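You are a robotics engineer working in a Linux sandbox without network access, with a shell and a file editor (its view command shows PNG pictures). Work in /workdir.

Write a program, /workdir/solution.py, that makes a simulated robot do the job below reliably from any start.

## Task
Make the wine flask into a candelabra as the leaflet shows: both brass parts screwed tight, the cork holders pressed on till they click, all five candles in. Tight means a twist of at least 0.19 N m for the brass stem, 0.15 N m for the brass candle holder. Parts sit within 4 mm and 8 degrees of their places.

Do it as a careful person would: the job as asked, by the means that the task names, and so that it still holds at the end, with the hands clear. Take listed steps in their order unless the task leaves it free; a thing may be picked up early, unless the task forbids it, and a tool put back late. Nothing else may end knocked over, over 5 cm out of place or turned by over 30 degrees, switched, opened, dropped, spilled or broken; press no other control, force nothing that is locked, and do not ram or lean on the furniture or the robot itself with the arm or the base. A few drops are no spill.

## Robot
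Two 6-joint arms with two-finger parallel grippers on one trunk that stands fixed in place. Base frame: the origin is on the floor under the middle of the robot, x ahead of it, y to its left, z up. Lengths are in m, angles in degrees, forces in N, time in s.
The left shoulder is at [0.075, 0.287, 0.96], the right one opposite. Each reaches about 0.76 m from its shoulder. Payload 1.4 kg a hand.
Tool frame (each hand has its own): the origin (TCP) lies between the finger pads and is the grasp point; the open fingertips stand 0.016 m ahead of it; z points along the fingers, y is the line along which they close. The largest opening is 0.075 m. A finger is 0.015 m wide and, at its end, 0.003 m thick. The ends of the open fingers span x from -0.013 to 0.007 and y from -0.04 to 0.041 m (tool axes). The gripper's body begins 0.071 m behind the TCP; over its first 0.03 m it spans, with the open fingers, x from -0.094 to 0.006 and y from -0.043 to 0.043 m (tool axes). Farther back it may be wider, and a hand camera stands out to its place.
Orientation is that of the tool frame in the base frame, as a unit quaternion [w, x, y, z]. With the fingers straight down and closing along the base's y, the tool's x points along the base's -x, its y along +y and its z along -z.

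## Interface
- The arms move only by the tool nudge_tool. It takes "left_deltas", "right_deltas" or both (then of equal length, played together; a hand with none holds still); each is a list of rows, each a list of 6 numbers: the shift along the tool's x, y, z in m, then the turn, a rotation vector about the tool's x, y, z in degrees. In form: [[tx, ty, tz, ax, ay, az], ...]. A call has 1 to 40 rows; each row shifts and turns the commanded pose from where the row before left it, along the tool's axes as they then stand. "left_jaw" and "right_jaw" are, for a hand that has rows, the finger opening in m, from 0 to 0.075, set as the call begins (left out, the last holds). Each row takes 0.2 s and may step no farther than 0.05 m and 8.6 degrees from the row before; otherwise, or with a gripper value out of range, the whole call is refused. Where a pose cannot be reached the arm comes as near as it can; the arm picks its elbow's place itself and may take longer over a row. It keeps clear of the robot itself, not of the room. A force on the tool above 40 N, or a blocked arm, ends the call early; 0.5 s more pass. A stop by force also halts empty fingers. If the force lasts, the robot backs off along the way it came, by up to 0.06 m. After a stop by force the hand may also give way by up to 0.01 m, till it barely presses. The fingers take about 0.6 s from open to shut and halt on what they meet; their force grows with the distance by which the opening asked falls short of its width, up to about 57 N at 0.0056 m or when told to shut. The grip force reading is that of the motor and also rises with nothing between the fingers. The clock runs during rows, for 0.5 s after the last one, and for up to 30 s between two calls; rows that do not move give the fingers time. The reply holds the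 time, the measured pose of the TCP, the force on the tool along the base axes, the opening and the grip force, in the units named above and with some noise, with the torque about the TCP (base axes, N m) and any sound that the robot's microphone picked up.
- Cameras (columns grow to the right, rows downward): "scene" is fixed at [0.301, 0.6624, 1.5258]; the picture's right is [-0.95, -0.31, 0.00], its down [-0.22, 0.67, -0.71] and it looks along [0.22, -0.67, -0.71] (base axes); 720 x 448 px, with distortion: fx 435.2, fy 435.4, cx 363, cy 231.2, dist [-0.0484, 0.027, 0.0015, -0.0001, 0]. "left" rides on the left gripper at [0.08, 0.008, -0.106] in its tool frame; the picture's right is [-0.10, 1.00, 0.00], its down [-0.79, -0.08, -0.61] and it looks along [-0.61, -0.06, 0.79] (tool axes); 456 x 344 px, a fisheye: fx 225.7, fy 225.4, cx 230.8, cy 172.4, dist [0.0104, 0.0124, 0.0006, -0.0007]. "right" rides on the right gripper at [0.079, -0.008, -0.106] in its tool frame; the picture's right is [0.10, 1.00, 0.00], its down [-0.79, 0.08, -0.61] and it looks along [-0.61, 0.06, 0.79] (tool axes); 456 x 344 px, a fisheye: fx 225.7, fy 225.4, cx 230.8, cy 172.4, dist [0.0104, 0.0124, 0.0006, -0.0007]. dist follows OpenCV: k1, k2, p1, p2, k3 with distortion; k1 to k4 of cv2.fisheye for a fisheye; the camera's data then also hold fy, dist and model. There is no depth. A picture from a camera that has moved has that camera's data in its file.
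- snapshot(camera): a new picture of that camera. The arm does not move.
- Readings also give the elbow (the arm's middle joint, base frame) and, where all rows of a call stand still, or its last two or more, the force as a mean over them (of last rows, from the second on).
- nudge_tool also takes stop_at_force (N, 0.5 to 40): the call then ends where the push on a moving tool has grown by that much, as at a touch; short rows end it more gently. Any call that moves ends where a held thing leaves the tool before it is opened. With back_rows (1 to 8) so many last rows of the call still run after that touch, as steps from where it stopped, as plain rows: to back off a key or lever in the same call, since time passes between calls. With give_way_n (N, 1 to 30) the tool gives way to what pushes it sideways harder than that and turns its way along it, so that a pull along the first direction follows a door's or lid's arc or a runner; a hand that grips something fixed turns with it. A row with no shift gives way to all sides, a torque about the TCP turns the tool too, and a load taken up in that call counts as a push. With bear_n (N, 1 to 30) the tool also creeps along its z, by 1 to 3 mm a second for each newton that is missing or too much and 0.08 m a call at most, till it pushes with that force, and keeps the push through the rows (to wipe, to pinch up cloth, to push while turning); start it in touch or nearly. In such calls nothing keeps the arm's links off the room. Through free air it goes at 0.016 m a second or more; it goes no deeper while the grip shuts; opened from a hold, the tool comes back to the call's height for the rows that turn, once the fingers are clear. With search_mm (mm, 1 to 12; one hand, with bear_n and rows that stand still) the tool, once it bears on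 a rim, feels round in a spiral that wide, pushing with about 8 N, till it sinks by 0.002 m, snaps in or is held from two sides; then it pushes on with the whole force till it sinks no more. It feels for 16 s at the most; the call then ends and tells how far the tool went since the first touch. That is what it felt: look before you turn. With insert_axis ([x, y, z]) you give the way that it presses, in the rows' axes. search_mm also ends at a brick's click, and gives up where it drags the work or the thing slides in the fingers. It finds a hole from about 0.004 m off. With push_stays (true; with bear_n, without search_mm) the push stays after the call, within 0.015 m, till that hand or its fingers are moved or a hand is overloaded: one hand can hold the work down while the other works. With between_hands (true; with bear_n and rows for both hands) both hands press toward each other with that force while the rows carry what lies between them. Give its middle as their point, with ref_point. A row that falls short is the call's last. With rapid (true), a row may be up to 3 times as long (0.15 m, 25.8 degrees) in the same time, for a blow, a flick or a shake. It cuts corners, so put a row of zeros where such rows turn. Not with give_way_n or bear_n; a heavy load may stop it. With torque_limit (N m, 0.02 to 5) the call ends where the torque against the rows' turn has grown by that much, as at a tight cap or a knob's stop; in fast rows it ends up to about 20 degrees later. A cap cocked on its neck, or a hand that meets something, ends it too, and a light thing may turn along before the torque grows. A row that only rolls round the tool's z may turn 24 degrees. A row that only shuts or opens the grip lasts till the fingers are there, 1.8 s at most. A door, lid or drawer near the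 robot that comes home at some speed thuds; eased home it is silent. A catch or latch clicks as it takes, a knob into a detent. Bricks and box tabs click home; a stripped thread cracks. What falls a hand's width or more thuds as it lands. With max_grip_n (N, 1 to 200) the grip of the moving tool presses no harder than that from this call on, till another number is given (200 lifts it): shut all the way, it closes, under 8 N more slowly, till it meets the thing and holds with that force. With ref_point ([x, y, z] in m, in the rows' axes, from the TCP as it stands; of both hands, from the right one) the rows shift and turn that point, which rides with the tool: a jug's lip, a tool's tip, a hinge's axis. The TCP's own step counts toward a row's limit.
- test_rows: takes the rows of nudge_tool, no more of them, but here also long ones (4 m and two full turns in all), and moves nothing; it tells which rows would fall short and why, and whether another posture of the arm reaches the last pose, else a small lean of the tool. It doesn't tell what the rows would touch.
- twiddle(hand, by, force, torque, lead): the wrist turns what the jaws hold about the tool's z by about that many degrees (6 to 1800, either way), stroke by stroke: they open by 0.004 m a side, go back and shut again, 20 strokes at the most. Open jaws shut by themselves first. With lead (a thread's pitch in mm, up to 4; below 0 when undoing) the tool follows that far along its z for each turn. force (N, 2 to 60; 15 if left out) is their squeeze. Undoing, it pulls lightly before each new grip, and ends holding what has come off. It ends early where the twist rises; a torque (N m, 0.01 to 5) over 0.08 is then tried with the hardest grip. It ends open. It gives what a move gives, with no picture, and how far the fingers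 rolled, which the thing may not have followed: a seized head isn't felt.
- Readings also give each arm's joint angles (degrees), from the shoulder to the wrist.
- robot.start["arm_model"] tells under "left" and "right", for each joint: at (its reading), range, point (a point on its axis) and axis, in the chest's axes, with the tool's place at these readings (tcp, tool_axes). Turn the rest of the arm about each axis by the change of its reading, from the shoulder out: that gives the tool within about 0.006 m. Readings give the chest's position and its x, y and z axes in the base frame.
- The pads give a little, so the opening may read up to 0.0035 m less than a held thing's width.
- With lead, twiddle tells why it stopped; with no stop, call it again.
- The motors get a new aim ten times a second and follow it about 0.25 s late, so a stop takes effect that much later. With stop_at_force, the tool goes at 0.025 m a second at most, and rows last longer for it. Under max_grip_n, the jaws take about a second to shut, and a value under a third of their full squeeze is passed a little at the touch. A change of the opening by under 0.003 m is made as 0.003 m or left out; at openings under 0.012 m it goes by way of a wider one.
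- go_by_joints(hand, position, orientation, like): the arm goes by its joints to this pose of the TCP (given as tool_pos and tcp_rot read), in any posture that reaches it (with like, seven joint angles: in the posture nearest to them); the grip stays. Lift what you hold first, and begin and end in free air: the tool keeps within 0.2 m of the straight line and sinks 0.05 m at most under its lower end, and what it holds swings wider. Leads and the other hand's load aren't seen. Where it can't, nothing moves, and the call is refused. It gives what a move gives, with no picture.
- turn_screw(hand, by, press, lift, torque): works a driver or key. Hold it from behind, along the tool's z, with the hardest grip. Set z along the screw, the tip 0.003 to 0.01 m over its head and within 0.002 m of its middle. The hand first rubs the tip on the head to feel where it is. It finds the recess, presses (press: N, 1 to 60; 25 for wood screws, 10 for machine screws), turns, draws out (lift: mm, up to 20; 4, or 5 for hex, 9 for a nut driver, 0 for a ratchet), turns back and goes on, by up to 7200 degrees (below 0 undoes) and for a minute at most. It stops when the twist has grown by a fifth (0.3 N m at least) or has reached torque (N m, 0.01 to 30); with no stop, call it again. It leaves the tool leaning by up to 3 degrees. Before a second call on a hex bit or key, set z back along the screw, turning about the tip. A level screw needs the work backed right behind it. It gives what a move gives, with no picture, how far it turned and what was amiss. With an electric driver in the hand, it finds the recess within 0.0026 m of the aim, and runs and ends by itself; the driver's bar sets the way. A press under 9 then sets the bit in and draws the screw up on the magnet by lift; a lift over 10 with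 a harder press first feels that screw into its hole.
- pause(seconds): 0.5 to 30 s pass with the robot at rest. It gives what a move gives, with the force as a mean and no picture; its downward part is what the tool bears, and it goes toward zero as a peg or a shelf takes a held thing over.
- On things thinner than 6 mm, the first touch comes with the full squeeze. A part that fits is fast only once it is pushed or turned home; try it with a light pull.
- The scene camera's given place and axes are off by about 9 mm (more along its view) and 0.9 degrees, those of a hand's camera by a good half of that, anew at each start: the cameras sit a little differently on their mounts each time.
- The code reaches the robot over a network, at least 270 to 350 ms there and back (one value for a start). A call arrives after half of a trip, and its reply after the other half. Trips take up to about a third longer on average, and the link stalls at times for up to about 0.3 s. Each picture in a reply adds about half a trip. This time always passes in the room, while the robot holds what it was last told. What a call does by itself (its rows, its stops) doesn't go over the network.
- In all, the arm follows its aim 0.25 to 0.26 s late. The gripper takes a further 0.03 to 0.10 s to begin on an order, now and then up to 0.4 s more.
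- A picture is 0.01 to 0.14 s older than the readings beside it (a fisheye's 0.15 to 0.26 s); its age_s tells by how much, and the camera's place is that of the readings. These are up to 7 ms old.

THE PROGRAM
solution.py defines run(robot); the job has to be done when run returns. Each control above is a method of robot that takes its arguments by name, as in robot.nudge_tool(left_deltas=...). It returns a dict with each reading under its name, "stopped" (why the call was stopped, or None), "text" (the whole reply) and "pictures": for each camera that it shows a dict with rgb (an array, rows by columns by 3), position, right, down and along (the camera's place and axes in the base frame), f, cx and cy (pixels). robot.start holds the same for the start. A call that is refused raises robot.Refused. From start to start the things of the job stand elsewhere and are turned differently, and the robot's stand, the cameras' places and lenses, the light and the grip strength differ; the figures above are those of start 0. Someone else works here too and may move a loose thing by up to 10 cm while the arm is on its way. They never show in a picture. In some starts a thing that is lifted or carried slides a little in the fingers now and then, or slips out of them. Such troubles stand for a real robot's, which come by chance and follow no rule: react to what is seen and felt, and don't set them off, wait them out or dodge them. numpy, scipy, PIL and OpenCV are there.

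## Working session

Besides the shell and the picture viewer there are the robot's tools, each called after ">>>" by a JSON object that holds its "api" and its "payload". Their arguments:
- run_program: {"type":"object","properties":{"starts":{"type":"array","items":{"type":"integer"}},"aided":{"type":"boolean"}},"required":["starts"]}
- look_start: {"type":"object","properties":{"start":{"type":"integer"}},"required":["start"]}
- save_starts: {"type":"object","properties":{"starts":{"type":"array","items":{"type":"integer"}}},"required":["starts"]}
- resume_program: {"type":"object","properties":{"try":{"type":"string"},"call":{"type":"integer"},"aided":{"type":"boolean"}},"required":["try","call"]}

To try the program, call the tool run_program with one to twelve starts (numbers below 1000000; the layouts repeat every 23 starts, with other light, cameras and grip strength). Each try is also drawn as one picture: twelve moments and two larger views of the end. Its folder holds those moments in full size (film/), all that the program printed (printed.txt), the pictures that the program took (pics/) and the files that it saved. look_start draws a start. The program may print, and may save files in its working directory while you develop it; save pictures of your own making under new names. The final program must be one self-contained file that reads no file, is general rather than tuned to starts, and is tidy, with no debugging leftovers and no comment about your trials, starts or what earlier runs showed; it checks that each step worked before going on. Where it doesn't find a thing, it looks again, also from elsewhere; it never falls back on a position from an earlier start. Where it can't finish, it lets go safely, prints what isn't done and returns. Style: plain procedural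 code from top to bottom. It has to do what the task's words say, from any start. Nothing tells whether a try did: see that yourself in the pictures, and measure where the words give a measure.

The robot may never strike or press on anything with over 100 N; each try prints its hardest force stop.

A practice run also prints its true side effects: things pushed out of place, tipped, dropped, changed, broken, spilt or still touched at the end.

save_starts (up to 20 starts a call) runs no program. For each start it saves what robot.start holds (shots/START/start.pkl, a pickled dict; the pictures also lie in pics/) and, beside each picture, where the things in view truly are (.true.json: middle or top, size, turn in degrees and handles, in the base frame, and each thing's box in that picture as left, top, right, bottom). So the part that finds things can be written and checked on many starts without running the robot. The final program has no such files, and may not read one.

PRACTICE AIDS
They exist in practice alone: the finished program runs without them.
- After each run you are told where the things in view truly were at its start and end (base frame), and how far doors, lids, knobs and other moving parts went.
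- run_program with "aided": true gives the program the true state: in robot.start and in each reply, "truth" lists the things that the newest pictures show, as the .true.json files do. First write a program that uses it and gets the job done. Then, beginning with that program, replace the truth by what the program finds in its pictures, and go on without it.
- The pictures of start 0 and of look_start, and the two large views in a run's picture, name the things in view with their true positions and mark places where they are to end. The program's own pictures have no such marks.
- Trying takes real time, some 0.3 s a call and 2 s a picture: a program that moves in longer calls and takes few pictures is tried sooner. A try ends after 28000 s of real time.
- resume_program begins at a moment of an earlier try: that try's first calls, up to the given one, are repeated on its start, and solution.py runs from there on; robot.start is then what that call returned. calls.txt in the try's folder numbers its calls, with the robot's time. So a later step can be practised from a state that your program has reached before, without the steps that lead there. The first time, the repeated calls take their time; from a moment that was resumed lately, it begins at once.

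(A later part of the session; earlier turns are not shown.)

```bash
cd /workdir && cat src/h_task.py
```

```text
# ---------------------------------------------------------------- looking round

SURVEY = (300, 120, 0, 3, 75), (370, 240, -25, 12, 0), (300, 400, 0, 0, 75), (370, 300, 45, 20, 40), (430, 120, 10, 27, 0)


def survey():
    """Each hand looks over its half of the table, at several openings so that it gets to know its fingers."""
    JOB['surveyed'] = False
    for hand in HANDS:
        p, R = tool(hand)
        if p[2] < 990:
            glide(hand, np.r_[p[:2], 1000], R, step=30)
    for hand in sorted(HANDS, key=lambda hand: SIDE[hand] * tool(hand)[0][1]):
        park(hand)
    for hand in HANDS:
        for x, y, yaw, pitch, opening in SURVEY:
            travel(hand, np.array([x, -SIDE[hand] * y, 1005]), attitude(-SIDE[hand] * yaw, pitch))
            grip(hand, opening)
            study(photograph(hand))
        park(hand)
    JOB['surveyed'] = True


def look_at(target):
    """Studies a spot of the table from above, with whichever hand sees it better."""
    hand = face(HANDS, target + 15 * UP, (45, 85))
    if hand:
        study(photograph(hand))
        park(hand)


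def search(kinds, views):
    """Looks into the least seen corners till all things of these kinds are known."""
    for _ in range(views):
        for kind, count in KIT.items():
            ranked = sorted(every(kind), key=lambda thing: -thing['belief'] - 9 * thing['mounted'])
            for thing in ranked[count:]:
                say('surplus', kind, middle(thing))
                forget(thing)
                JOB['unseen'] += norm(GRID - middle(thing)) < 60
        if all(len(every(kind)) == KIT[kind] for kind in kinds):
            return
        wanted = (JOB['inside'] > 15) & (JOB['leaflet'] > 10) & (JOB['clutter'] > 10) & (clearance(GRID, THINGS) > 12)
        wanted = wanted * (GRID[..., 0] < 790) * (abs(GRID[..., 1] + 40) < 560) * JOB['unseen'] * (1.1 - JOB['bare'])
        target = GRID.reshape(-1, 3)[(cv2.GaussianBlur(wanted, (0, 0), 8) * (wanted > 0)).argmax()]
        say('search', [k for k in kinds if len(every(k)) != KIT[k]], target)
        JOB['unseen'] *= np.where(norm(GRID - target) < 70, 0.4, 1)
        look_at(target)


def mislay(thing):
    """Gives up what was known of a thing, so that it is searched for anew, first of all nearby."""
    JOB['unseen'] = 0.03 + np.exp(-(norm((GRID - middle(thing))[..., :2]) / 150) ** 2)
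    forget(thing)


def lose(thing, why):
    """Breaks off a step for a thing that is missing. A candle gets a second chance, as its rack may have moved."""
    thing['belief'] -= 1
    if thing['parent'] not in every('rack') or thing['belief'] < -2:
        mislay(thing)
    raise RuntimeError('the %s %s' % (NAMES[thing['kind']], why))


# ---------------------------------------------------------------- picking up and putting down

IN_FINGERS = np.diag([1.5, 0.4, 1.5, 2, 3, 2])      # how a thing may lie off in the fingers
PIVOTED = np.diag([0, 0, 0, 0, 9, 0])               # what the other hand's camera can tell of a slip
SLID = np.c_[np.diag([1, 0.5, 1, 5, 9, 5]), [4.2, 0, 2.8, 0, 0, 0]]     # and what the hand's own can


def about_pinch(thing, spread):
    """The spread of a held thing's pose when it shifts in the fingers and turns about their tips."""
    return np.r_[spread[:3] + np.radians(np.cross(spread[3:].T, thing['p'] - PINCH)).T, spread[3:]]


def fetch(thing, hand, grasp):
    """Picks a thing up, looking at it again and again on the way down."""
    width, _, squeeze, weight = HOLDS[thing['kind']]
    if any(arm['held'] for arm in ARM.values()):
        raise RuntimeError('a hand is not free')
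    keep()
    say('fetch', thing['kind'], hand, middle(thing).round(), 'pitch', between(pose(thing)[1] @ grasp[1][:, 2], -UP).round())
    park(OTHER[hand])
    grip(hand, wide(thing['kind']))
    travel(hand, spot(thing, grasp[0]) + LIFT * UP, pose(thing)[1] @ grasp[1])
    heights = [LIFT, 20, 0.3]
    while heights:
        picture, expected = photograph(hand), middle(thing)
        track(picture, ARM[hand]['fingers'], least=0.45)
        take_bearings(picture, thing)
        if not track(picture, thing, least=0.42, upset=8 * ON_TABLE)['good'] and heights[0] > 10:
            lose(thing, 'is not where it was')
        p, R = spot(thing, grasp[0]), pose(thing)[1] @ grasp[1]
        say('  at', heights[0], (tool(hand)[0] - p).round(1), 'moved', (middle(thing) - expected).round(1))
        if norm(middle(thing) - expected) < 5:
            heights.pop(0)
        if heights:
            glide(hand, p + heights[0] * UP, R, step=6, still=1)
    if norm(tool(hand)[0] - p) > 22:
        raise RuntimeError('something is in the way to the %s' % NAMES[thing['kind']])
    centre_on(hand, p + R @ PINCH, 1.2)
    grip(hand, 0, squeeze)
    say('  got', ARM[hand]['opening'], (tool(hand)[0] - p).round(1))
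    if not dict(dark=3, pale=3, stem=17).get(thing['kind'], width - 6) < ARM[hand]['opening'] < width + 5:
        let_go(hand, thing, LIFT)
        lose(thing, 'was not caught')
    thing['lay'] = pose(thing)[1]
    hang(thing, hand, np.zeros(6))
    loosen(thing, about_pinch(thing, IN_FINGERS))
    thing['p'][1] -= (thing['p'] + thing['R'] @ (grasp[0] + grasp[1] @ PINCH))[1]
    ARM[hand].update(held=thing, load=weight * UP)
    p, R = tool(hand)
    glide(hand, p + (20 if thing['kind'] == 'flask' else LIFT) * UP, R, still=3)
    check_hold(photograph(hand), thing)


def check_hold(picture, thing):
    """Makes sure that a thing is still in the fingers, and sees how it lies there."""
    hand = thing['parent']
    if ARM[hand]['opening'] < 2:
        ARM[hand].update(held=None, load=0 * UP)
        JOB['fallen'].add(thing['kind'])
        lose(thing, 'slipped out of the fingers')
    loosen(thing, about_pinch(thing, 0.1 * IN_FINGERS))
    fit = track(picture, thing, least=0.4, upset=about_pinch(thing, SLID if picture['hand'] == hand else PIVOTED))
    say('  hold', picture['hand'][0], '%.2f %.0f' % (fit['score'], fit['surprise']), fit['upset'], thing['p'].round(1), thing['R'][:, 2].round(2))
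    return fit['good']


def let_go(hand, thing, rise):
    """Takes the strain off the arm, opens the fingers and lifts them away."""
    ARM[hand].update(held=None, load=0 * UP)
    relax(hand)
    p, R = tool(hand)
    grip(hand, wide(thing['kind']))
    glide(hand, p + rise * UP, R, still=3)


def put_down(thing, p, R):
    """Stands a held thing on the table."""
    hand = thing['parent']
    R = handiest(thing, p, R, LIFT)
    say('put', thing['kind'], p.round())
    if thing['kind'] == 'flask':
        glide(hand, *holding(thing, p + 20 * UP, R), still=3)
    else:
        travel(hand, *holding(thing, p + LIFT * UP, R))
    for height in (8, 0):
        picture = photograph(hand)
        take_bearings(picture)
        check_hold(picture, thing)
        glide(hand, *holding(thing, p + height * UP, R), step=8 if height else 3, touching=not height)
    while ARM[hand]['load'][2] > 2:
        ARM[hand]['load'] -= 5 * UP
        glide(hand, *holding(thing, p, R), touching=True)
    place(thing, None, *settle(thing['kind'], middle(thing), pose(thing)[1]), 3 * ON_TABLE)
    let_go(hand, thing, LIFT)
    picture = photograph(hand)
    take_bearings(picture, thing)
    chart(picture)
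    if not track(picture, thing, least=0.42, upset=8 * ON_TABLE)['good']:
        JOB['fallen'].add(thing['kind'])
        lose(thing, 'is not where it was put')


def shift(thing, goal, ghosts):
    """Moves a part to a free place, if it can to one from which it can be taken to its goal."""
    kind, here, plans = thing['kind'], picks(thing), []
    for p, R in free_places(thing, ghosts, 40):
        there = options(kind, p, R, LIFT, others(thing) + ghosts)
        cost, hand, grasp = best_grasp(kind, here, there)
        onward = best_grasp(kind, there + grasps(kind)[2], goal)[0]
        onward = min(onward, 45 - 5 * R[2, 2] - np.isfinite(there).any(2).sum() / 20)
        plans.append((cost + 2 * onward + norm(p - middle(thing)) / 300, len(plans), hand, grasp, p, R))
        if len(plans) > 11 and min(plans)[0] < 25:
            break
    if not plans or np.isinf(min(plans)[0]):
        raise RuntimeError('the %s cannot be got at' % NAMES[kind])
    _, _, hand, grasp, p, R = min(plans)
    say('shift', kind, min(plans)[0], len(plans))
    fetch(thing, hand, grasp)
    put_down(thing, p, R)


# ---------------------------------------------------------------- bringing the flask within reach of both hands

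# The room that the candelabra will take, with the narrow strip between it and the robot.
CROWN = shape(drum(108, 212, 262) + drum(29, 180, 290) + loft(*[(z, -250, 0, -100, 100) for z in (0, 20)]))


def ghost(form, p):
    return dict(form=form, parent=None, p=p, R=np.eye(3))


def loose_parts():
    return [thing for thing in THINGS if thing['parent'] is None and thing['kind'] not in ('flask', 'rack')]


def in_the_way(flask, site):
    way = np.linspace(flask['p'], site, 12)
    return [thing for thing in loose_parts() + every('rack')
            if clearance(way[1:], [thing]).min() < min(76, clearance(way[:1], [thing])[0])]


def choose_site(flask):
    """A place before the robot that takes the least clearing."""
    stuck = [thing for thing in loose_parts() if np.isinf(picks(thing).min())] + every('rack')
    sites = []
    for site in np.stack(np.mgrid[370:451:10, -60:41:10, TABLE:TABLE + 1], -1).reshape(-1, 3):
        near = [thing for thing in loose_parts() + every('rack') if clearance(site[None], [thing])[0] < 90]
        cost = sum(50 if thing in stuck else 0.5 for thing in in_the_way(flask, site) + near)
        cost += norm((site[:2] - [400, -10]) / [22, 30]) ** 2 + max(0, 68 - on_grid(JOB['inside'], site))
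        sites.append((cost, *site))
    return np.array(min(sites)[1:])


def make_room(flask, site):
    """Moves the parts that lie in the flask's way, and those that the candelabra will bar the way to."""
    ghosts = [ghost(CROWN, site)] + [ghost(flask['form'], p) for p in np.linspace(flask['p'], site, 5)]
    for thing in sorted(loose_parts(), key=lambda thing: picks(thing).min()):
        if thing in in_the_way(flask, site) or picks(thing, ghosts).min() > picks(thing).min() + 2.5:
            shift(thing, np.zeros((1, 1, 1)), ghosts)


def set_flask():
    if not every('flask'):
        survey()
    if not every('flask'):
        raise RuntimeError('the flask was not found')
    search(KIT, 4)
    flask = every('flask')[0]
    site = choose_site(flask)
    say('site', site, 'from', flask['p'].round())
    if norm(site - flask['p']) > 20:
        make_room(flask, site)
        pitch = between(grasps('flask')[1][..., 2], -UP)
        there = options('flask', site, flask['R'], LIFT, others(flask)) + ((pitch - 20) / 8) ** 2
        cost, hand, grasp = best_grasp('flask', picks(flask), there)
        if np.isinf(cost) or in_the_way(flask, site):
            raise RuntimeError('the flask cannot be moved')
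        fetch(flask, hand, grasp)
        put_down(flask, site, np.eye(3))
    flask['mounted'] = True


def lay_out():
    search(KIT, 8)
    for flask in every('flask'):
        make_room(flask, flask['p'])
```

```bash
cd /workdir && cat src/g_plan.py
```

```text
# ---------------------------------------------------------------- planning ways, views and grasps

CAMERA_TILT = 37.7
LIFT = 50
BODY = ([0, 0, 830], [190, 410, 45]), ([-100, 0, 1200], [90, 130, 400])     # middle and half size of stand and trunk
LINKS = np.array([(0, 70), (0.33, 55), (0.66, 55), (1, 75), (1.25, 80),     # balls along the chain's points
                  (1.5, 62), (1.7, 54), (1.85, 48), (2, 48), (2.5, 52), (3, 56), (4, 42)])
SWEEP = np.array([7, 7, 6, 4, 3, 2])        # about how far the hand goes for a degree of each joint
HOLDS = {                                   # width, heights at which to pinch, squeeze and weight in N
    'flask': (30, [168], 200, 15), 'stem': (36, [11], 200, 1), 'pan': (58, [9.5], 40, 0.5),
    'dark': (18, [9.5], 200, 0.3), 'pale': (18, [9.5], 200, 0.3), 'bead': (26, [13], 40, 0.1),
    'dish': (44, [9], 40, 0.2), 'holder': (27.6, [17], 200, 1), 'cork': (24, [17], 200, 0),
    'red': (13, [30, 45, 60], 30, 0.1), 'white': (13, [30, 45, 60], 30, 0.1)}


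@cache
def hand_balls(opening):
    """Balls (x, y, z, radius) that fill a hand with its camera, in tool axes."""
    sections = np.array(FINGER + ((16, -2, 2, 0, 1),))
    filling = [(x, y, -80, 22) for x in (-86, -61, -36, -11) for y in (-32, 0, 32)]
    filling += [(x, side * (opening / 2 + 17), z, 14) for x, z in ((-90, -66), (-90, -80), (-68, -66), (0, -66))
                for side in (-1, 1)]
    filling += [(-44, 0, -125, 40), (10, 0, -122, 18), (35, 0, -122, 18), (60, 0, -120, 18),
                (88, -9, -117, 18), (88, 9, -117, 18)]
    for z in (15, 11, 3, -6, -16, -28, -41, -54):
        back, front, inner, outer = (np.interp(z, sections[:, 0], column) for column in sections.T[1:])
        r = (outer - inner) / 2
        filling += [(x, side * (opening / 2 + inner + r), z, r)
                    for x in np.linspace(back + r, front - r, 2 + (z < 0)) for side in (-1, 1)]
    return np.array(filling)


def balls(hand, q, opening, held=None):
    """The centres and radii of balls that fill an arm and what it holds."""
    local = hand_balls(round(opening))
    if held:
        local = np.r_[local, np.pad(held['p'] + held['form']['skin'] @ held['R'].T, ((0, 0), (0, 1)))]
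    p, R = true_pose(hand, q, ARM[hand]['errors'])
    links = (1 - abs(LINKS[:, :1] - np.arange(6))).clip(0) @ np.stack(chain(hand, q)[0], -2)
    return np.concatenate([links, p[..., None, :] + local[:, :3] @ R.mT], -2), np.r_[LINKS[:, 1], local[:, 3]]


def room(points, things, hand=None):
    """About how far points are from these things, from this hand's arm and from all that stands around."""
    height = points[..., 2] - TABLE
    limits = [clearance(points, things), height, 870 - points[..., 0]]
    limits += [norm((abs(points - centre) - half).clip(0)) for centre, half in BODY]
    if JOB.get('surveyed') and every('flask'):
        limits += [np.maximum(on_grid(JOB['leaflet'], points - height[..., None] * [0.3, 0, 0]), height - 330),
                   np.maximum(on_grid(JOB['clutter'], points) - 15, height - 100)]
    else:
        limits.append(np.maximum(230 - points[..., 0], height - 215))
    if hand:
        centres, radii = balls(hand, joints(hand), ARM[hand]['opening'], ARM[hand]['held'])
        limits.append((cdist(points.reshape(-1, 3), centres) - radii - 26).min(1).reshape(height.shape))
    return np.min(limits, 0)


def gaps(hand, q, opening, things=None):
    """How far an arm keeps from these things; with none given, with its load and from all else."""
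    held = ARM[hand]['held'] if things is None else None
    centres, radii = balls(hand, q, opening, held)
    centres, radii = centres[:, 5:], radii[5:]
    free = room(centres, others(held), OTHER[hand]) if things is None else room(centres, things)
    free = np.minimum(free, norm((centres - SHOULDER[hand])[..., :2]) - 70 + 200 * (radii > 46)) - radii
    if held:
        return np.minimum(free.min(1), 8 + 0.4 * on_grid(JOB['inside'], forward(hand, q)[0]))
    return free.min(1)


def spare(hand, q, ends, wanted):
    """By how much the gaps are wider than needed; near the ends of a way, less is needed."""
    gap = gaps(hand, np.r_[ends, q], ARM[hand]['opening'])
    return gap[2:] - np.minimum(wanted, (gap[:2] - 3 + wanted / 100 * cdist(q * SWEEP, ends * SWEEP)).min(1))


def waypoints(hand, ends):
    """Random joint angles above and behind both ends of a way, and in the free air between."""
    p, R = forward(hand, ends)
    offsets = DICE.normal(size=(30, 2, 3)) * 0.3 + DICE.random((30, 2, 1)) * UP - DICE.random((30, 2, 1)) * R[..., 2]
    near = inverse(hand, p + unit(offsets) * np.geomspace(25, 330, 30)[:, None, None], R)
    swing, reach, height, pitch = DICE.uniform([-60, 220, -110, 0], [60, 450, 140, 60], (40, 4)).T
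    far = inverse(hand, SHOULDER[hand] + reach[:, None] * level(swing) + np.outer(height, UP), attitude(swing, pitch))
    return np.concatenate([q[margin > 3] for q, margin in (near, far)])


def route(hand, p, R):
    """A clear way through joint space to a tool pose, or None. Only the legs of the shortest way so far are tested."""
    goal, margin = aim(hand, p, R)
    ends = np.array([joints(hand), goal])
    for wanted in (22, 22, 14, 7) if margin > 0 else ():
        nodes = np.r_[waypoints(hand, ends), ARM[hand].get('trail', ends)[1:-1]]
        nodes = np.r_[ends, nodes[spare(hand, nodes, ends, wanted) > 0]]
        legs = (nodes - nodes[:, None]) * SWEEP
        costs, tested = norm(legs) + 60, np.zeros(legs.shape[:2], bool)
        for _ in range(100):
            onward, path = dijkstra(costs, indices=1, return_predecessors=True)[1], [0]
            if onward[0] < 0:
                break
            while path[-1] != 1:
                path.append(onward[path[-1]])
            untested = [leg for leg in zip(path, path[1:]) if not tested[leg]]
            if not untested:
                return nodes[path]
            a, b = untested[0]
            tested[a, b] = tested[b, a] = True
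            q = np.linspace(nodes[a], nodes[b], int(norm(legs[a, b]) / 12) + 5)
            margins = spare(hand, q, ends, wanted)
            if margins.min() < 0:
                snag = ((q[margins.argmin()] - nodes) * SWEEP)[:, None]
                share = (np.vecdot(snag, legs) / (norm(legs) ** 2 + 1)).clip(0, 1)
                costs[(norm(share[..., None] * legs - snag) < 45) & ~tested] *= 1.3
                costs[a, b] = costs[b, a] = np.inf
    return None


def take(hand, path):
    """Goes along a way, easing into and out of each leg."""
    ARM[hand]['trail'], rows = path, []
    for a, b in zip(path, path[1:]):
        count = int(max(norm((b - a) * SWEEP) / 36, norm(b - a) / 6)) + 3
        rows += list(a + np.outer(0.5 - 0.5 * np.cos(np.linspace(0, np.pi, count)[1:]), b - a))
    follow(hand, rows, still=3)


def travel(hand, p, R):
    path = route(hand, p, R)
    if path is None:
        raise RuntimeError('no clear way for the %s arm' % hand)
    take(hand, path)
    anchor(hand)


def park(hand):
    p = np.array([250, -400 * SIDE[hand], 1030])
    if norm(tool(hand)[0] - p) > 30:
        travel(hand, p, attitude(0, 20))


def viewpoint(hand, target, slopes, across=np.zeros(3), sink=0):
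    """The cost and the pose of the best view of a point: near, clear, not through the fingers, across a direction,
    and with room for the other hand to sink that far."""
    distance, swing, slope, aside, above = DICE.uniform([170, -80, slopes[0], -25, 12],
                                                        [360, 80, slopes[1], 25, 28], (900, 5)).T
    swing += heading(target - SHOULDER[hand])
    sight = attitude(swing, 90 - slope)[..., 2]
    R = attitude(swing + aside, 90 - slope - CAMERA_TILT + above)
    p = target - distance[:, None] * sight - R @ ARM[hand]['camera']['p']
    q, margin = aim(hand, p, R)
    cost = np.where(margin > 4, distance / 80 + 3 * (sight @ across) ** 2 + (aside / 50) ** 2, np.inf)
    ok = np.isfinite(cost)
    gap = np.min([gaps(hand, aim(hand, p[ok] + rise * UP, R[ok])[0], ARM[hand]['opening']) for rise in {0, sink}], 0)
    view = room(target - sight[ok, None] * np.arange(45, 170, 12)[:, None], THINGS, OTHER[hand]).min(1)
    cost[ok] += np.where(gap > 18, 20 / gap.clip(1), np.inf) + 12 / (view.clip(0) + 3)
    return cost.min(), hand, p[cost.argmin()], R[cost.argmin()]


def face(hands, *view):
    """Takes the one of these hands that gets the best view there. Returns that hand, or None."""
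    for _ in range(3):
        cost, hand, p, R = min(viewpoint(hand, *view) for hand in hands)
        path = route(hand, p, R) if cost < np.inf else None
        say('  watch', hand, cost, norm(p + R @ ARM[hand]['camera']['p'] - view[0]).round(), path is not None)
        if path is not None:
            take(hand, path)
            return hand
    return None


def wide(kind):
    """How far the fingers open around a part."""
    return min(OPEN, HOLDS[kind][0] + (14 if kind in CANDLES else 24))


@cache
def grasps(kind):
    """Tool poses in a part's axes, by grasp and by the part's symmetry, and how poor each grasp is.
    From a poorness of 4 on, a grasp only serves to shift the part."""
    wooden, heights = kind in WOODEN, HOLDS[kind][1]
    ways = [(-27 * wooden, height, 0, pitch, 0, min(2, ((pitch - 37) / 20) ** 2) + 1.5 * (pitch < 0))
            for height in heights for pitch in range(-110, 146, 5)]
    if wooden:
        ways += [(-PEG, 23, yaw, pitch, 0, 8) for yaw in range(0, 360, 15) for pitch in (0, 15, 30, 45, 55)]
    elif kind == 'stem':
        ways += [(-12, 11, 0, 90, roll, 6) for roll in (-90, 90)]
    elif kind not in ('flask', *CANDLES):
        top = SHAPES[kind]['size'][2]
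        for pitch in range(44, 62, 2):
            ways += [(0, 1.35 * heights[0], 0, pitch, 0, 4), (-3, min(1.55 * heights[0], top + 3), 0, pitch, 0, 7)]
        ways += [(-x, top - z, 0, pitch + 180, 0, 4 + poor) for x, z, _, pitch, _, poor in ways if 25 < abs(pitch) < 56]
        ways += [(0, top / 2, 0, 90, roll, 8) for roll in (-90, 90) if top > 20]
    x, height, yaw, pitch, roll, poor = np.array(ways).T
    symmetries = spin(2, np.arange(0, 360, 180 if wooden else 10))
    R = symmetries @ attitude(yaw, pitch, roll)[:, None]
    return np.matvec(symmetries, np.c_[x, 0 * x, height][:, None]) - R @ PINCH, R, poor[:, None]


def efforts(hand, kind, p, R, rise, things, least=4):
    """How awkward it is to come down to each tool pose from this far above;
    infinite where it is out of reach or leaves less than the least gap."""
    cost = np.where(abs(R[..., 2, 1]) < 0.4, (R[..., 2, 1] / 0.15) ** 2, np.inf)
    for height, opening in ((4, wide(kind)), (rise, wide(kind)), (rise / 3, HOLDS[kind][0])):
        ok = np.isfinite(cost)
        q, margin = aim(hand, p[ok] + height * UP, R[ok])
        gap, reached = np.full(len(q), -99.0), margin > max(least, 1)
        gap[reached] = gaps(hand, q[reached], opening, things)
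        strain = 5 / margin.clip(1) + ((q[:, 4] - 90) / 90) ** 2 + (q[:, 5] / 120) ** 2 + (q[:, 0] / 70) ** 2
        strain += (q[:, 0] - 48).clip(0) ** 2 / 30 + (50 - q[:, 2]).clip(0) ** 2 / 80
        cost[ok] += np.where(gap > least, strain + 6 / gap.clip(1) - gap.clip(None, 0), np.inf)
    return cost


def options(kind, p, R, rise, things):
    """The efforts of holding a part at this pose, by hand, grasp and symmetry."""
    points, axes, _ = grasps(kind)
    return np.array([efforts(hand, kind, p + points @ R.T, R @ axes, rise, things) for hand in HANDS])


def picks(thing, ghosts=()):
    return options(thing['kind'], *pose(thing), LIFT, others(thing) + list(ghosts)) + grasps(thing['kind'])[2]


def best_grasp(kind, here, there):
    """The cost, the hand and the grasp that suit two sets of options best. After setbacks, chance has a say."""
    total = here + there.min(2, keepdims=True)
    total += JOB['setbacks'] * (0.3 * DICE.random(total.shape) + DICE.uniform(-0.7, 0.7, (2, 1, 1)))
    hand, *index = np.unravel_index(total.argmin(), total.shape)
    return total.min(), HANDS[hand], [part[tuple(index)] for part in grasps(kind)[:2]]


def holding(thing, p, R):
    """The tool pose that brings a held thing to this pose."""
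    R = R @ thing['R'].T
    return p - R @ thing['p'], R


def turns_of(thing, p, R, rise):
    """The turns that leave a held part looking as at this pose, after their efforts."""
    turns = R @ spin(2, np.arange(0, 360, 180 if thing['kind'] in WOODEN else 5))
    return efforts(thing['parent'], thing['kind'], *holding(thing, p + 3 * UP, turns), rise, others(thing), -6), turns


def handiest(thing, p, R, rise):
    cost, turns = turns_of(thing, p, R, rise)
    if np.isinf(cost.min()):
        raise RuntimeError('the %s does not lie in the fingers as it should' % NAMES[thing['kind']])
    return turns[cost.argmin()]


def free_places(thing, ghosts, count):
    """Random poses in which a part would rest on the bare table, the roomiest first: upright, as it lies or lay,
    on its side if that is upside down, and as it hangs in fingers that point down."""
    before = thing['lay'] if thing['parent'] in HANDS else pose(thing)[1]
    ways = [np.eye(3), ON_ITS_ROD if thing['kind'] == 'stem' else before] + [spin(0, 90)] * 3 * (before[2, 2] < -0.7).item()
    ways += [attitude(0, 10) @ thing['R']] * (thing['parent'] in HANDS)
    found = []
    for cell in DICE.permutation(GRID[(JOB['free'] > 20) & (GRID[..., 0] < 600) & (abs(GRID[..., 1] + 50) < 480)])[:2500]:
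        p, R = settle(thing['kind'], cell, spin(2, DICE.uniform(0, 360)) @ ways[len(found) % len(ways)])
        skin = p + thing['form']['skin'] @ R.T
        wanted = dict(free=8, clutter=70, inside=35 if abs(R[2, 2]) > 0.7 else 85)
        margin = min(25, *(on_grid(JOB[layer], skin).min() - least for layer, least in wanted.items()))
        if margin > 0 and (margin := min(margin, clearance(skin, others(thing) + ghosts).min() - 24)) > 0:
            found.append((-margin, len(found), p, R))
            if len(found) == 2 * count:
                break
    return [(p, R) for _, _, p, R in sorted(found)[:count]]
```

```bash
cd /workdir && cat src/i_mount.py src/j_job.py
```

```text
# ---------------------------------------------------------------- putting parts on

HOVER = 16
LEAN = 0.1
ON_SEAT = np.array([0.3, 0.3, 0.4, 1, 1, 0])        # how a part may sit off on its seat
SWIVEL = np.array([0.2, 0.2, 0.5, 0.3, 0.3, 5])     # a wooden arm is also free to turn there
SLANT = np.array([0.2, 0.2, 0, 2.5, 2.5, 0])        # and a candle to lean


def seat_pose(kind, base, seat, height=0.0):
    """The pose of a part this high over its seat. The dark arm goes along the table, the pale one across it."""
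    R = pose(base)[1] if kind == 'pale' else turn_onto(UP, pose(base)[1][:, 2])
    return spot(base, seat + height * UP), R @ spin(2, 90)


def bring(kind, base, seat, entry):
    """Picks up the handiest part of a kind so that it can go on its seat, if need be after shifting it."""
    for count in range(1, 6):
        if len(every(kind)) < KIT[kind]:
            search([kind], 12 if len(every(kind)) == len(mounted(kind)) else 2)
        parts = [thing for thing in every(kind) if not thing['mounted']]
        if not parts:
            raise RuntimeError('no %s was found' % NAMES[kind])
        parts = [thing for thing in parts if thing['parent'] is base] or parts
        goal = options(kind, *seat_pose(kind, base, seat), entry + HOVER, others(*parts))
        goal += np.where(grasps(kind)[2] < 4, 0, np.inf)
        plans = [(*best_grasp(kind, picks(thing), goal), thing) for thing in parts]
        cost, hand, grasp, thing = min(plans, key=lambda plan: plan[0])
        if cost < picks(thing).min() + (goal + grasps(kind)[2]).min() + 3 * count ** 2:
            say('bring', kind, cost)
            fetch(thing, hand, grasp)
            return thing
        shift(min(parts, key=lambda thing: picks(thing).min()), goal, [])
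    raise RuntimeError('no way was found to bring the %s' % NAMES[kind])


def sight_work(picture, focus, *but):
    """Fits the candelabra as a whole, so that its small parts aren't mistaken for something behind them."""
    parts = [thing for kind in KIT for thing in mounted(kind) if thing not in but]
    fit = track(picture, as_one(picture, parts, focus), least=0.4, upset=6 * ON_TABLE)
    say('  see all', picture['hand'][0], '%.2f %.0f' % (fit['score'], fit['surprise']), fit['upset'])
    return fit['good']


def inspect(hand, focus):
    """Looks at a point of the candelabra and at the part that is held there. Tells whether both were seen."""
    picture = photograph(hand)
    seen = sight_work(picture, focus)
    for distance, _, thing in sorted((clearance(focus[None], [thing])[0], thing['number'], thing) for thing in mounted(*KIT)):
        if distance < 50:
            whole = thing['kind'] in WOODEN and norm((focus - middle(thing))[:2]) < 20
            fit = track(picture, thing, None if whole else focus, 0.45)
            say('  see', thing['kind'], hand[0], '%.2f %.0f' % (fit['score'], fit['surprise']))
            seen |= fit['good']
    if ARM[OTHER[hand]]['held']:
        pinch = spot(OTHER[hand], PINCH)
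        track(picture, as_one(picture, [ARM[OTHER[hand]]['fingers']], pinch), pinch, 0.4)
    return all([check_hold(picture, arm['held']) for arm in ARM.values() if arm['held']]) and seen


def offset(thing, base, seat, height=0.0):
    """How far a part is from this height over its seat, by what both hands see."""
    if not any([inspect(hand, spot(base, seat + height * UP)) for hand in (thing['parent'], OTHER[thing['parent']])]):
        raise RuntimeError('the %s and its seat cannot be seen' % NAMES[thing['kind']])
    return pose(thing)[0] - spot(base, seat + height * UP)


def watch(hand, target, sink, sideways):
    """Takes a hand to where its camera sees the other hand's work, from the side or more from the front."""
    closing = tool(OTHER[hand])[1][:, 1]
    face([hand], target, (5, 25), np.cross(closing, UP) if sideways else 1.3 * closing, sink)


def line_up(thing, base, seat, entry, symmetry, bias):
    """Brings a held part just over where it goes on, so that the arc of a dip meets that place."""
    hand, off = thing['parent'], offset(thing, base, seat, entry)
    for count in range(7):
        mouth, R = seat_pose(thing['kind'], base, seat, entry)
        arc = jacobian(hand, joints(hand), thing['p'])[:3, 1]
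        miss = norm(off - bias - off[2] * arc / arc[2])
        askew = between(pose(thing)[1][:, 2], R[:, 2])
        say('  line', off.round(2), 'miss %.2f askew %.1f' % (miss, askew))
        if miss < 0.4 + 0.03 * count and askew < 2.5 and 0.8 < off[2] < 8:
            return
        if miss > 5 or askew > 2.5:
            glide(hand, *holding(thing, mouth + (7 if askew < 5 else 12) * UP, R @ symmetry), step=3)
        elif not 1.5 < off[2] < 7:
            dip(hand, thing['p'], off[2] - 4.5)
        trim(hand, thing['p'], mouth + bias, 0.3 if miss < 2 else 0.8, arc)
        off = offset(thing, base, seat, entry)


def enter(thing, base, seat, entry, symmetry):
    """Gets a held part started on its rod, peg or socket. After a miss it looks from another side,
    as it does at once for the pale arm, which hides the rod from the hand that holds it."""
    hand = thing['parent']
    for count in range(-(thing['kind'] == 'pale'), 6):
        watch(OTHER[hand], spot(base, seat + (entry - 8) * UP), entry + HOVER, count % 2 == 0)
        line_up(thing, base, seat, entry, symmetry, 0.2 * max(count - 1, 0) * level(137.5 * count))
        if count < 0:
            continue
        if not dip(hand, thing['p'], pose(thing)[0][2] - spot(base, seat + (entry - min(entry, 6)) * UP)[2]):
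            say('  wiggle', (pose(thing)[0] - spot(base, seat + entry * UP)).round(1))
            wiggle(hand)
        loosen(mounted('flask')[0], 0.4 * ON_TABLE)
        off = offset(thing, base, seat, entry)
        say('  DIP', thing['kind'], count, off.round(1), lag(hand).round(1))
        if norm(off[:2]) < 2.5 and off[2] < (0.7 - norm(off[:2]) if thing['kind'] == 'cork' else -2.5):
            return
        dip(hand, thing['p'], off[2] - 5)
        loosen(thing, about_pinch(thing, IN_FINGERS))
    raise RuntimeError('the %s does not go on' % NAMES[thing['kind']])


def lower(thing, base, seat, height):
    """Slides a held part, which its rod or socket guides, to this height over its seat."""
    hand = thing['parent']
    p, R = tool(hand)
    drop = pose(thing)[0][2] - spot(base, seat + height * UP)[2]
    if abs(drop) > 12:
        glide(hand, p - drop * pose(base)[1][:, 2], R, step=4, touching=True)
        drop -= p[2] - tool(hand)[0][2]
    if abs(drop) > 1.5 and not dip(hand, thing['p'], drop):
        wiggle(hand)


def square(pale, dark, seat, symmetry):
    """Turns the pale arm on the rod, just over the dark one, till their notches face each other."""
    lower(pale, dark, seat, 19)
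    for _ in range(4):
        offset(pale, dark, seat, 14)
        p, R = seat_pose('pale', dark, seat, 19)
        skew = turn_vector(pose(pale)[1] @ (R @ symmetry).T)
        say('  skew', skew, (pose(pale)[0] - p).round(1))
        if norm(skew / [2, 2, 0.8]) < 1:
            return
        glide(pale['parent'], *holding(pale, p, R @ symmetry), step=3, touching=True)


def rock(thing, p, R, angle):
    """Rocks a held part round and round about this pose, which levers it off an edge."""
    hand, phase = thing['parent'], np.linspace(0, 720, 25)
    leans = angle * np.sin(np.radians(phase / 4))[:, None] * (level(phase) + 0.3 * level(1.5 * phase)[:, :1] * UP)
    follow(hand, [aim(hand, *holding(thing, p, turn(lean) @ R))[0] for lean in leans], touching=True)


def slide_down(thing, base, seat, symmetry):
    """Takes a part that is started on its rod, peg or socket down to its seat."""
    for count in range(12):
        if count % 4 == 0 and thing['kind'] == 'pale':
            square(thing, base, seat, symmetry)
        lower(thing, base, seat, 0)
        height = offset(thing, base, seat)[2]
        say('  down', (pose(thing)[0] - spot(base, seat)).round(1), turn_vector(pose(thing)[1] @ (seat_pose(thing['kind'], base, seat)[1] @ symmetry).T).round(1))
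        if height < 3:
            return
        if count % 4 < 3:
            p, R = seat_pose(thing['kind'], base, seat, height - 5)
            rock(thing, p, R @ symmetry, 3 + 1.5 * (count % 4))
    raise RuntimeError('the %s does not go down' % NAMES[thing['kind']])


def press(hand):
    """Bears down on what a hand holds, harder and harder till it clicks, and steers against any drift.
    The push leans a little toward the flask's foot, so that the flask doesn't tip."""
    p, R = tool(hand)
    lean, steer = LEAN * level(heading(mounted('flask')[0]['p'] - p)), 0 * UP
    for push in np.arange(3, 31, 1.5):
        moved = tool(hand)[0] - p
        if JOB['clicks'] or norm(moved / [10, 10, 22]) > 1:
            break
        steer = steer - 0.12 * moved * [1, 1, 0]
        ARM[hand]['load'] = steer + push * (lean - UP)
        q = aim(hand, p + moved * UP, R)[0]
        play(hand, [q + bearing(hand, q) + FRICTION * [0, 1, 0, 0, 0, 0]], still=2)
    say('  PRESS', push, JOB['clicks'], (tool(hand)[0] - p).round(1))
    ARM[hand]['load'] = 0 * UP
    relax(hand)


def click_on(cork, base, seat, symmetry):
    """Presses a cork holder that is started on its peg till it clicks."""
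    hand = cork['parent']
    for _ in range(3):
        press(hand)
        if JOB['clicks']:
            return
        off = offset(cork, base, seat)
        say('  no click', off.round(1))
        if norm(off[:2]) > 4:
            break
        p, R = seat_pose('cork', base, seat, off[2] - 3)
        rock(cork, p, R @ symmetry, 3)
    if norm(off) > 3:
        raise RuntimeError('the cork holder does not click on')


def tilt(thing):
    return between(pose(thing)[1][:, 2], UP)


def sits(thing, hand):
    """Tells whether a hand's camera shows a part on its seat."""
    picture, seat = photograph(hand), thing['p']
    sight_work(picture, middle(thing), thing)
    for other in mounted(*KIT):
        if other is not thing and norm(middle(other) - middle(thing)) < 100 and other['kind'] != 'dark':
            track(picture, other)
    if thing['kind'] in WOODEN:
        fit = track(picture, thing, least=0.4, upset=SWIVEL, of=(mounted('dark') + [thing])[0])
    else:
        fit = track(picture, thing, least=0.4, upset=[1, 1, 4, 4, 4, 0])
    say('  ON', thing['kind'], hand[0], '%.2f %.2f %.2f' % (fit['score'], fit['colour'], fit['shown']), fit['upset'], (thing['p'] - seat).round(1), tilt(thing).round(1))
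    return fit['good'] and fit['colour'] > 0.15 and norm(thing['p'] - seat) < 3 and tilt(thing) < 9 + 3 * (thing['kind'] in CANDLES)


def is_on(thing):
    """Looks from several sides whether a part is on its seat."""
    for hand, slopes in zip(HANDS * 2, ((10, 30), (10, 30), (30, 60), (30, 60))):
        park(OTHER[hand])
        if face([hand], middle(thing), slopes) and sits(thing, hand):
            return True
    return False


def fell_on(kind, base, seat):
    """Tells whether a part that went missing lies on its seat."""
    if kind not in JOB['fallen'] or len(every(kind)) >= KIT[kind]:
        return False
    thing = add(kind, base, seat, pose(base)[1].T @ seat_pose(kind, base, seat)[1], ON_SEAT)
    try:
        thing['mounted'] = is_on(thing)
    finally:
        if not thing['mounted']:
            forget(thing)
    return thing['mounted']


def mount(kind, base, seat, entry):
    """Puts a part on its seat. It meets its rod, peg or socket at the height entry over that seat."""
    if len(every(kind)) < KIT[kind]:
        search([kind], 3)
    if fell_on(kind, base, seat):
        return
    thing = bring(kind, base, seat, entry)
    hand = thing['parent']
    p, R = seat_pose(kind, base, seat)
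    symmetry = R.T @ handiest(thing, p, R, entry + HOVER)
    travel(hand, *holding(thing, p + (entry + HOVER) * UP, R @ symmetry))
    JOB['clicks'] = 0
    enter(thing, base, seat, entry, symmetry)
    if kind == 'cork':
        click_on(thing, base, seat, symmetry)
    else:
        slide_down(thing, base, seat, symmetry)
    hang(thing, base, ON_SEAT + SWIVEL * (kind == 'dark') / 3 + SLANT * (kind in CANDLES))
    R = turn_onto(thing['R'][:, 2], UP) @ thing['R']
    if kind == 'pale':
        R = spin(2, 90 * np.sign(R[1, 0]))
    thing.update(p=seat.copy(), R=R, mounted=True)
    let_go(hand, thing, min(entry + HOVER, 35))
    if not any([sits(thing, looking) for looking in HANDS]) and not is_on(thing):
        JOB['fallen'].add(kind)
        lose(thing, 'did not stay on')


# ---------------------------------------------------------------- screwing and pressing

THREADS = {'stem': (184.5, 3), 'holder': (73.5, 1)}         # height when screwed down, and pitch


def twist(hand):
    """The clockwise torque that the hand exerts, judged by how far the joints trail their commands."""
    q = joints(hand)
    J = jacobian(hand, q, PINCH) * np.repeat([np.degrees(1e-3), 1], 3)[:, None]
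    way = np.linalg.solve(J, [0, 0, 0, 0, 0, -1])
    torques = (lag(hand) - bearing(hand, q) - FRICTION * np.tanh(20 * way)) * STIFFNESS
    likely = np.diag([3, 3, 6, 0.1, 0.1, 1]) ** 2
    noise = np.diag(FRICTION * STIFFNESS * [0.4, 0.6, 0.6, 0.5, 0.2, 0.15]) ** 2
    return -(likely @ J @ np.linalg.solve(J.T @ likely @ J + noise, torques))[5]


def waist(thing):
    return spot(thing, (HOLDS[thing['kind']][1][0] + 1) * UP)


def sight_screwed(thing, hand):
    """Sees how deep a brass part is on its thread. The wooden arms are no help, as they may have turned along."""
    picture = photograph(hand)
    seen = sight_work(picture, waist(thing), thing, *mounted(*WOODEN))
    return track(picture, thing, waist(thing), 0.45)['good'] or seen


def reach_for(thing):
    """Puts the open fingers over a mounted part, at the start of the widest clockwise stroke that a hand can make."""
    kind, plans = thing['kind'], []
    for hand in HANDS:
        for pitch in (25, 30, 35):
            yaws = heading(middle(thing) - SHOULDER[hand]) + np.arange(55, -51, -5)
            R = attitude(yaws, pitch)
            cost = efforts(hand, kind, waist(thing) - R @ PINCH, R, 20, others(thing))
            R = max(np.split(R, np.flatnonzero(cost > 8)), key=len)[1:]
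            plans.append((-len(R), np.median(cost), hand, pitch, R))
    _, _, hand, _, stroke = min(plans)
    if len(stroke) < 5:
        raise RuntimeError('the %s cannot be got at' % NAMES[kind])
    park(OTHER[hand])
    grip(hand, wide(kind))
    travel(hand, waist(thing) - stroke[0] @ PINCH + 20 * UP, stroke[0])
    sight_screwed(thing, hand)
    return hand, stroke


def wring(thing, hand, stroke, limit):
    """Grips a mounted part and turns it through a stroke, or till the twist passes a limit. The hand bears down,
    so that the thread takes and the flask stays put. Returns the twists, and how far the flask was dragged."""
    flask = mounted('flask')[0]
    loosen(thing, [0.05, 0.05, 0.4, 0.1, 0.1, 0])
    if not sight_screwed(thing, hand):
        raise RuntimeError('the %s cannot be seen' % NAMES[thing['kind']])
    if norm((spot(hand, PINCH) - waist(thing)) / [5, 5, 12]) > 1:
        glide(hand, waist(thing) - stroke[0] @ PINCH, stroke[0], step=4)
    centre_on(hand, waist(thing), 1.8)
    grip(hand, 0)
    if ARM[hand]['opening'] < HOLDS[thing['kind']][0] - 6:
        raise RuntimeError('the %s was not caught' % NAMES[thing['kind']])
    centre, felt = np.r_[waist(thing)[:2], spot(hand, PINCH)[2]], []
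    ARM[hand]['load'] = -8 * UP
    for R in np.array_split(stroke, len(stroke) // 6 + 1):
        follow(hand, aim(hand, centre - R @ PINCH, R)[0], touching=True, still=0)
        felt.append(twist(hand))
        if felt[-1] > limit or norm((spot(hand, PINCH) - centre)[:2]) > 9:
            break
    ARM[hand]['load'] = 0 * UP
    relax(hand)
    drift = (spot(hand, PINCH) - centre) * [1, 1, 0]
    say('  stroke', np.array(felt), thing['p'].round(1), flask['p'].round(1), ARM[hand]['opening'], drift.round(1))
    if norm(drift) > 3:
        flask['p'] += drift
    loosen(flask, (0.3 + 0.4 * norm(drift)) * ON_TABLE)
    grip(hand, wide(thing['kind']))
    return felt, norm(drift)


def screw(kind):
    """Turns a brass part clockwise, stroke by stroke, till it is down and takes a twist well over what is asked."""
    thing, (down, pitch) = mounted(kind)[0], THREADS[kind]
    hand, stroke = reach_for(thing)
    say('screw', kind, hand, len(stroke))
    advance = pitch * norm(turn_vector(stroke[-1] @ stroke[0].T)) / 360
    felt, free, stiff = [], 0.15, 0
    for _ in range(int(6 / advance) + 4):
        twists, dragged = wring(thing, hand, stroke, free + 0.35)
        felt += twists
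        free = min(np.median(felt[:12] + [0.15] * 4), 0.3)
        firm = max(twists) > free + 0.35
        stiff = (stiff + 1) * (firm or (max(twists) if dragged > 5 else min(felt[-3:])) > free + 0.22)
        if (firm or stiff > 1) and thing['p'][2] < down + 1.1 * stiff:
            R = tool(hand)[1]
            glide(hand, waist(thing) - R @ PINCH + 20 * UP, R)
            sight_screwed(thing, hand)
            return
        if stiff > 2:
            raise RuntimeError('the %s jams on its thread' % NAMES[kind])
        thing['p'][2] -= 0 if stiff else np.clip(thing['p'][2] - down, 0, 0.7 * advance)
        follow(hand, aim(hand, waist(thing) - stroke @ PINCH, stroke)[0][::-1], still=2)
    raise RuntimeError('the %s does not get tight' % NAMES[kind])


def find_cross():
    """Sees how far the wooden arms have turned along with the screwing."""
    arms = mounted('dark') + mounted('pale')
    for hand in HANDS:
        park(OTHER[hand])
        face([hand], middle(arms[0]) + 30 * UP, (30, 60))
        picture = photograph(hand)
        solids = blockers(hand, *arms)
        spread = np.diag([2, 2, 2, 0.5, 0.5, 2.5]) ** 2
        fits = [[match(picture, arm['form'], pose(arm)[0], spin(2, angle) @ pose(arm)[1], spread, solids) for arm in arms]
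                for angle in range(0, 180, 6)]
        scores = [dark['score'] + pale['score'] + 0.1 * (dark['colour'] + pale['colour']) for dark, pale in fits]
        say('cross', np.array(scores))
        loosen(mounted('flask')[0], 2 * ON_TABLE)
        arms[0]['R'] = spin(2, 6 * np.argmax(scores)) @ arms[0]['R']
        loosen(arms[0], 0.6 * SWIVEL)
        take_bearings(picture)
        if not any([track(picture, arm)['good'] for arm in arms]):
            raise RuntimeError('the wooden arms cannot be seen')
        say('  heading', [heading(pose(arm)[1][:, 0]).round(1) for arm in arms])


# ---------------------------------------------------------------- the job

ROD = 82                                    # height of the rod's end over the stem's rim


def stack(kind, below, height, entry):
    if not mounted(kind):
        mount(kind, mounted(below)[0], height * UP, entry)


def on_peg(kind, height):
    """Puts a part on the farthest peg that lacks one."""
    pegs = [(arm, np.array([x, 0, height])) for arm in mounted(*WOODEN) for x in (-PEG, PEG)
            if clearance(spot(arm, [x, 0, height])[None], mounted(kind))[0] > 20]
    if pegs:
        mount(kind, *max(pegs, key=lambda peg: spot(*peg)[0]), 26.4 - height)


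def empty_sockets():
    return [socket for socket in mounted('cork', 'holder')
            if not any(candle['parent'] is socket for candle in mounted(*CANDLES))]


def check_upright():
    """A candle that leans in its socket has to be taken out and put in anew."""
    for candle in mounted(*CANDLES):
        if tilt(candle) > max(4.5, tilt(candle['parent']) + 1.5) + 0.5 * candle.setdefault('resets', 0):
            JOB['fallen'].add(candle['kind'])
            candle.update(mounted=False, resets=candle['resets'] + 1)
            raise RuntimeError('the %s leans' % NAMES[candle['kind']])


def set_candle():
    """Fills the socket that is farthest from the arm which fetches the candles, so that none stands in the way."""
    search(['rack'], 8)
    if not every('rack'):
        raise RuntimeError('the candles were not found')
    shoulder = min(SHOULDER.values(), key=lambda shoulder: norm(shoulder - every('rack')[0]['p']))
    for socket in sorted(empty_sockets(), key=lambda socket: -norm(middle(socket) - shoulder))[:1]:
        mount('white' if socket['kind'] == 'holder' else 'red', socket, 16 * UP, 12)
    check_upright()


def review():
    """Looks the finished candelabra over, and puts back any candle that has come out."""
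    while empty_sockets():
        set_candle()
    for candle in mounted(*CANDLES):
        if not is_on(candle):
            JOB['fallen'].add(candle['kind'])
            lose(candle, 'is not in its holder')
    check_upright()


def back_off(hand):
    """Lets go of what a hand isn't carrying, and lifts it clear."""
    held = ARM[hand]['held']
    if held and ARM[hand]['opening'] < 2:
        JOB['fallen'].add(held['kind'])
        mislay(held)
        held = None
    ARM[hand].update(held=held, load=(HOLDS[held['kind']][3] if held else 0) * UP)
    relax(hand)
    if not held:
        grip(hand, ARM[hand]['opening'] + 14)
    if gaps(hand, joints(hand)[None], ARM[hand]['opening'])[0] < 15 and not (held and held['kind'] == 'flask'):
        p, R = tool(hand)
        glide(hand, p + 70 * UP, R, step=5, touching=True)
    if held:
        check_hold(photograph(hand), held)


def set_aside(hand):
    """Puts what a hand holds on a free place of the table, or just over it if the fingers would get there first."""
    thing = ARM[hand]['held']
    if not thing:
        return
    park(OTHER[hand])
    places = [settle('flask', middle(thing), np.eye(3))] if thing['kind'] == 'flask' else free_places(thing, [], 40)
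    if not places:
        raise RuntimeError('there is no place for the %s' % NAMES[thing['kind']])
    places = [(p + drop * UP, R, drop) for p, R in places for drop in (0, 12, 25)]
    put_down(thing, *min(places, key=lambda place: turns_of(thing, *place[:2], LIFT)[0].min() + 2 * place[2])[:2])


def clear_hands():
    """Leaves both hands empty and away from the work, as far as that can be done."""
    for action in (back_off, set_aside, park):
        for hand in HANDS:
            try:
                action(hand)
            except Exception as trouble:
                print('While clearing the hands:', trouble)
                say('CLEARING', trouble, '' if isinstance(trouble, RuntimeError) else _tb.format_exc())


def attempt(action, *arguments):
    """Does a step. When something goes wrong, it clears the hands, looks again and starts the step anew."""
    for count in range(7):
        JOB['setbacks'] = count
        try:
            for thing in every('flask', 'rack') if count else ():
                look_at(middle(thing))
            action(*arguments)
            return True
        except Exception as trouble:
            print('Trouble:', trouble)
            say('TROUBLE', trouble, '' if isinstance(trouble, RuntimeError) else _tb.format_exc())
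            clear_hands()
            keep()
    return False


STEPS = [('look the table over', survey),
         ('stand the flask within reach', set_flask),
         ('lay out the parts', lay_out),
         ('put the brass stem on', stack, 'stem', 'flask', 189, 12),
         ('screw the brass stem tight', screw, 'stem'),
         ('put the copper pan on', stack, 'pan', 'stem', 22, ROD - 22),
         ('put the dark arm on', stack, 'dark', 'stem', 32.4, ROD - 32.4),
         ('put the pale arm across it', stack, 'pale', 'dark', 0, ROD - 39.4),
         ('put the bead on', stack, 'bead', 'stem', 46.4, ROD - 46.4),
         ('put the middle drip dish on', stack, 'dish', 'stem', 70.4, ROD - 70.4),
         ('put the brass holder on', stack, 'holder', 'stem', 77, ROD - 77),
         ('screw the brass holder tight', screw, 'holder'),
         ('see where the pegs are', find_cross),
         *[('put a drip dish on a peg', on_peg, 'dish', 14)] * 4,
         *[('press a cork holder onto a peg', on_peg, 'cork', 16)] * 4,
         *[('put a candle in', set_candle)] * 5,
         ('look the candelabra over', review)]


def run(robot):
    if not resume(robot):
        begin_arms(robot)
        begin_scene(robot.start['pictures'])
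        JOB['steps'] = list(STEPS)
    steps = JOB['steps']
    while steps and attempt(*steps[0][1:]):
        steps.pop(0)
        say('STEP', steps and steps[0][0])
        keep()
    clear_hands()
    print('Not done: ' + ', '.join(dict.fromkeys(step[0] for step in steps)) if steps else 'The candelabra is complete.')
```

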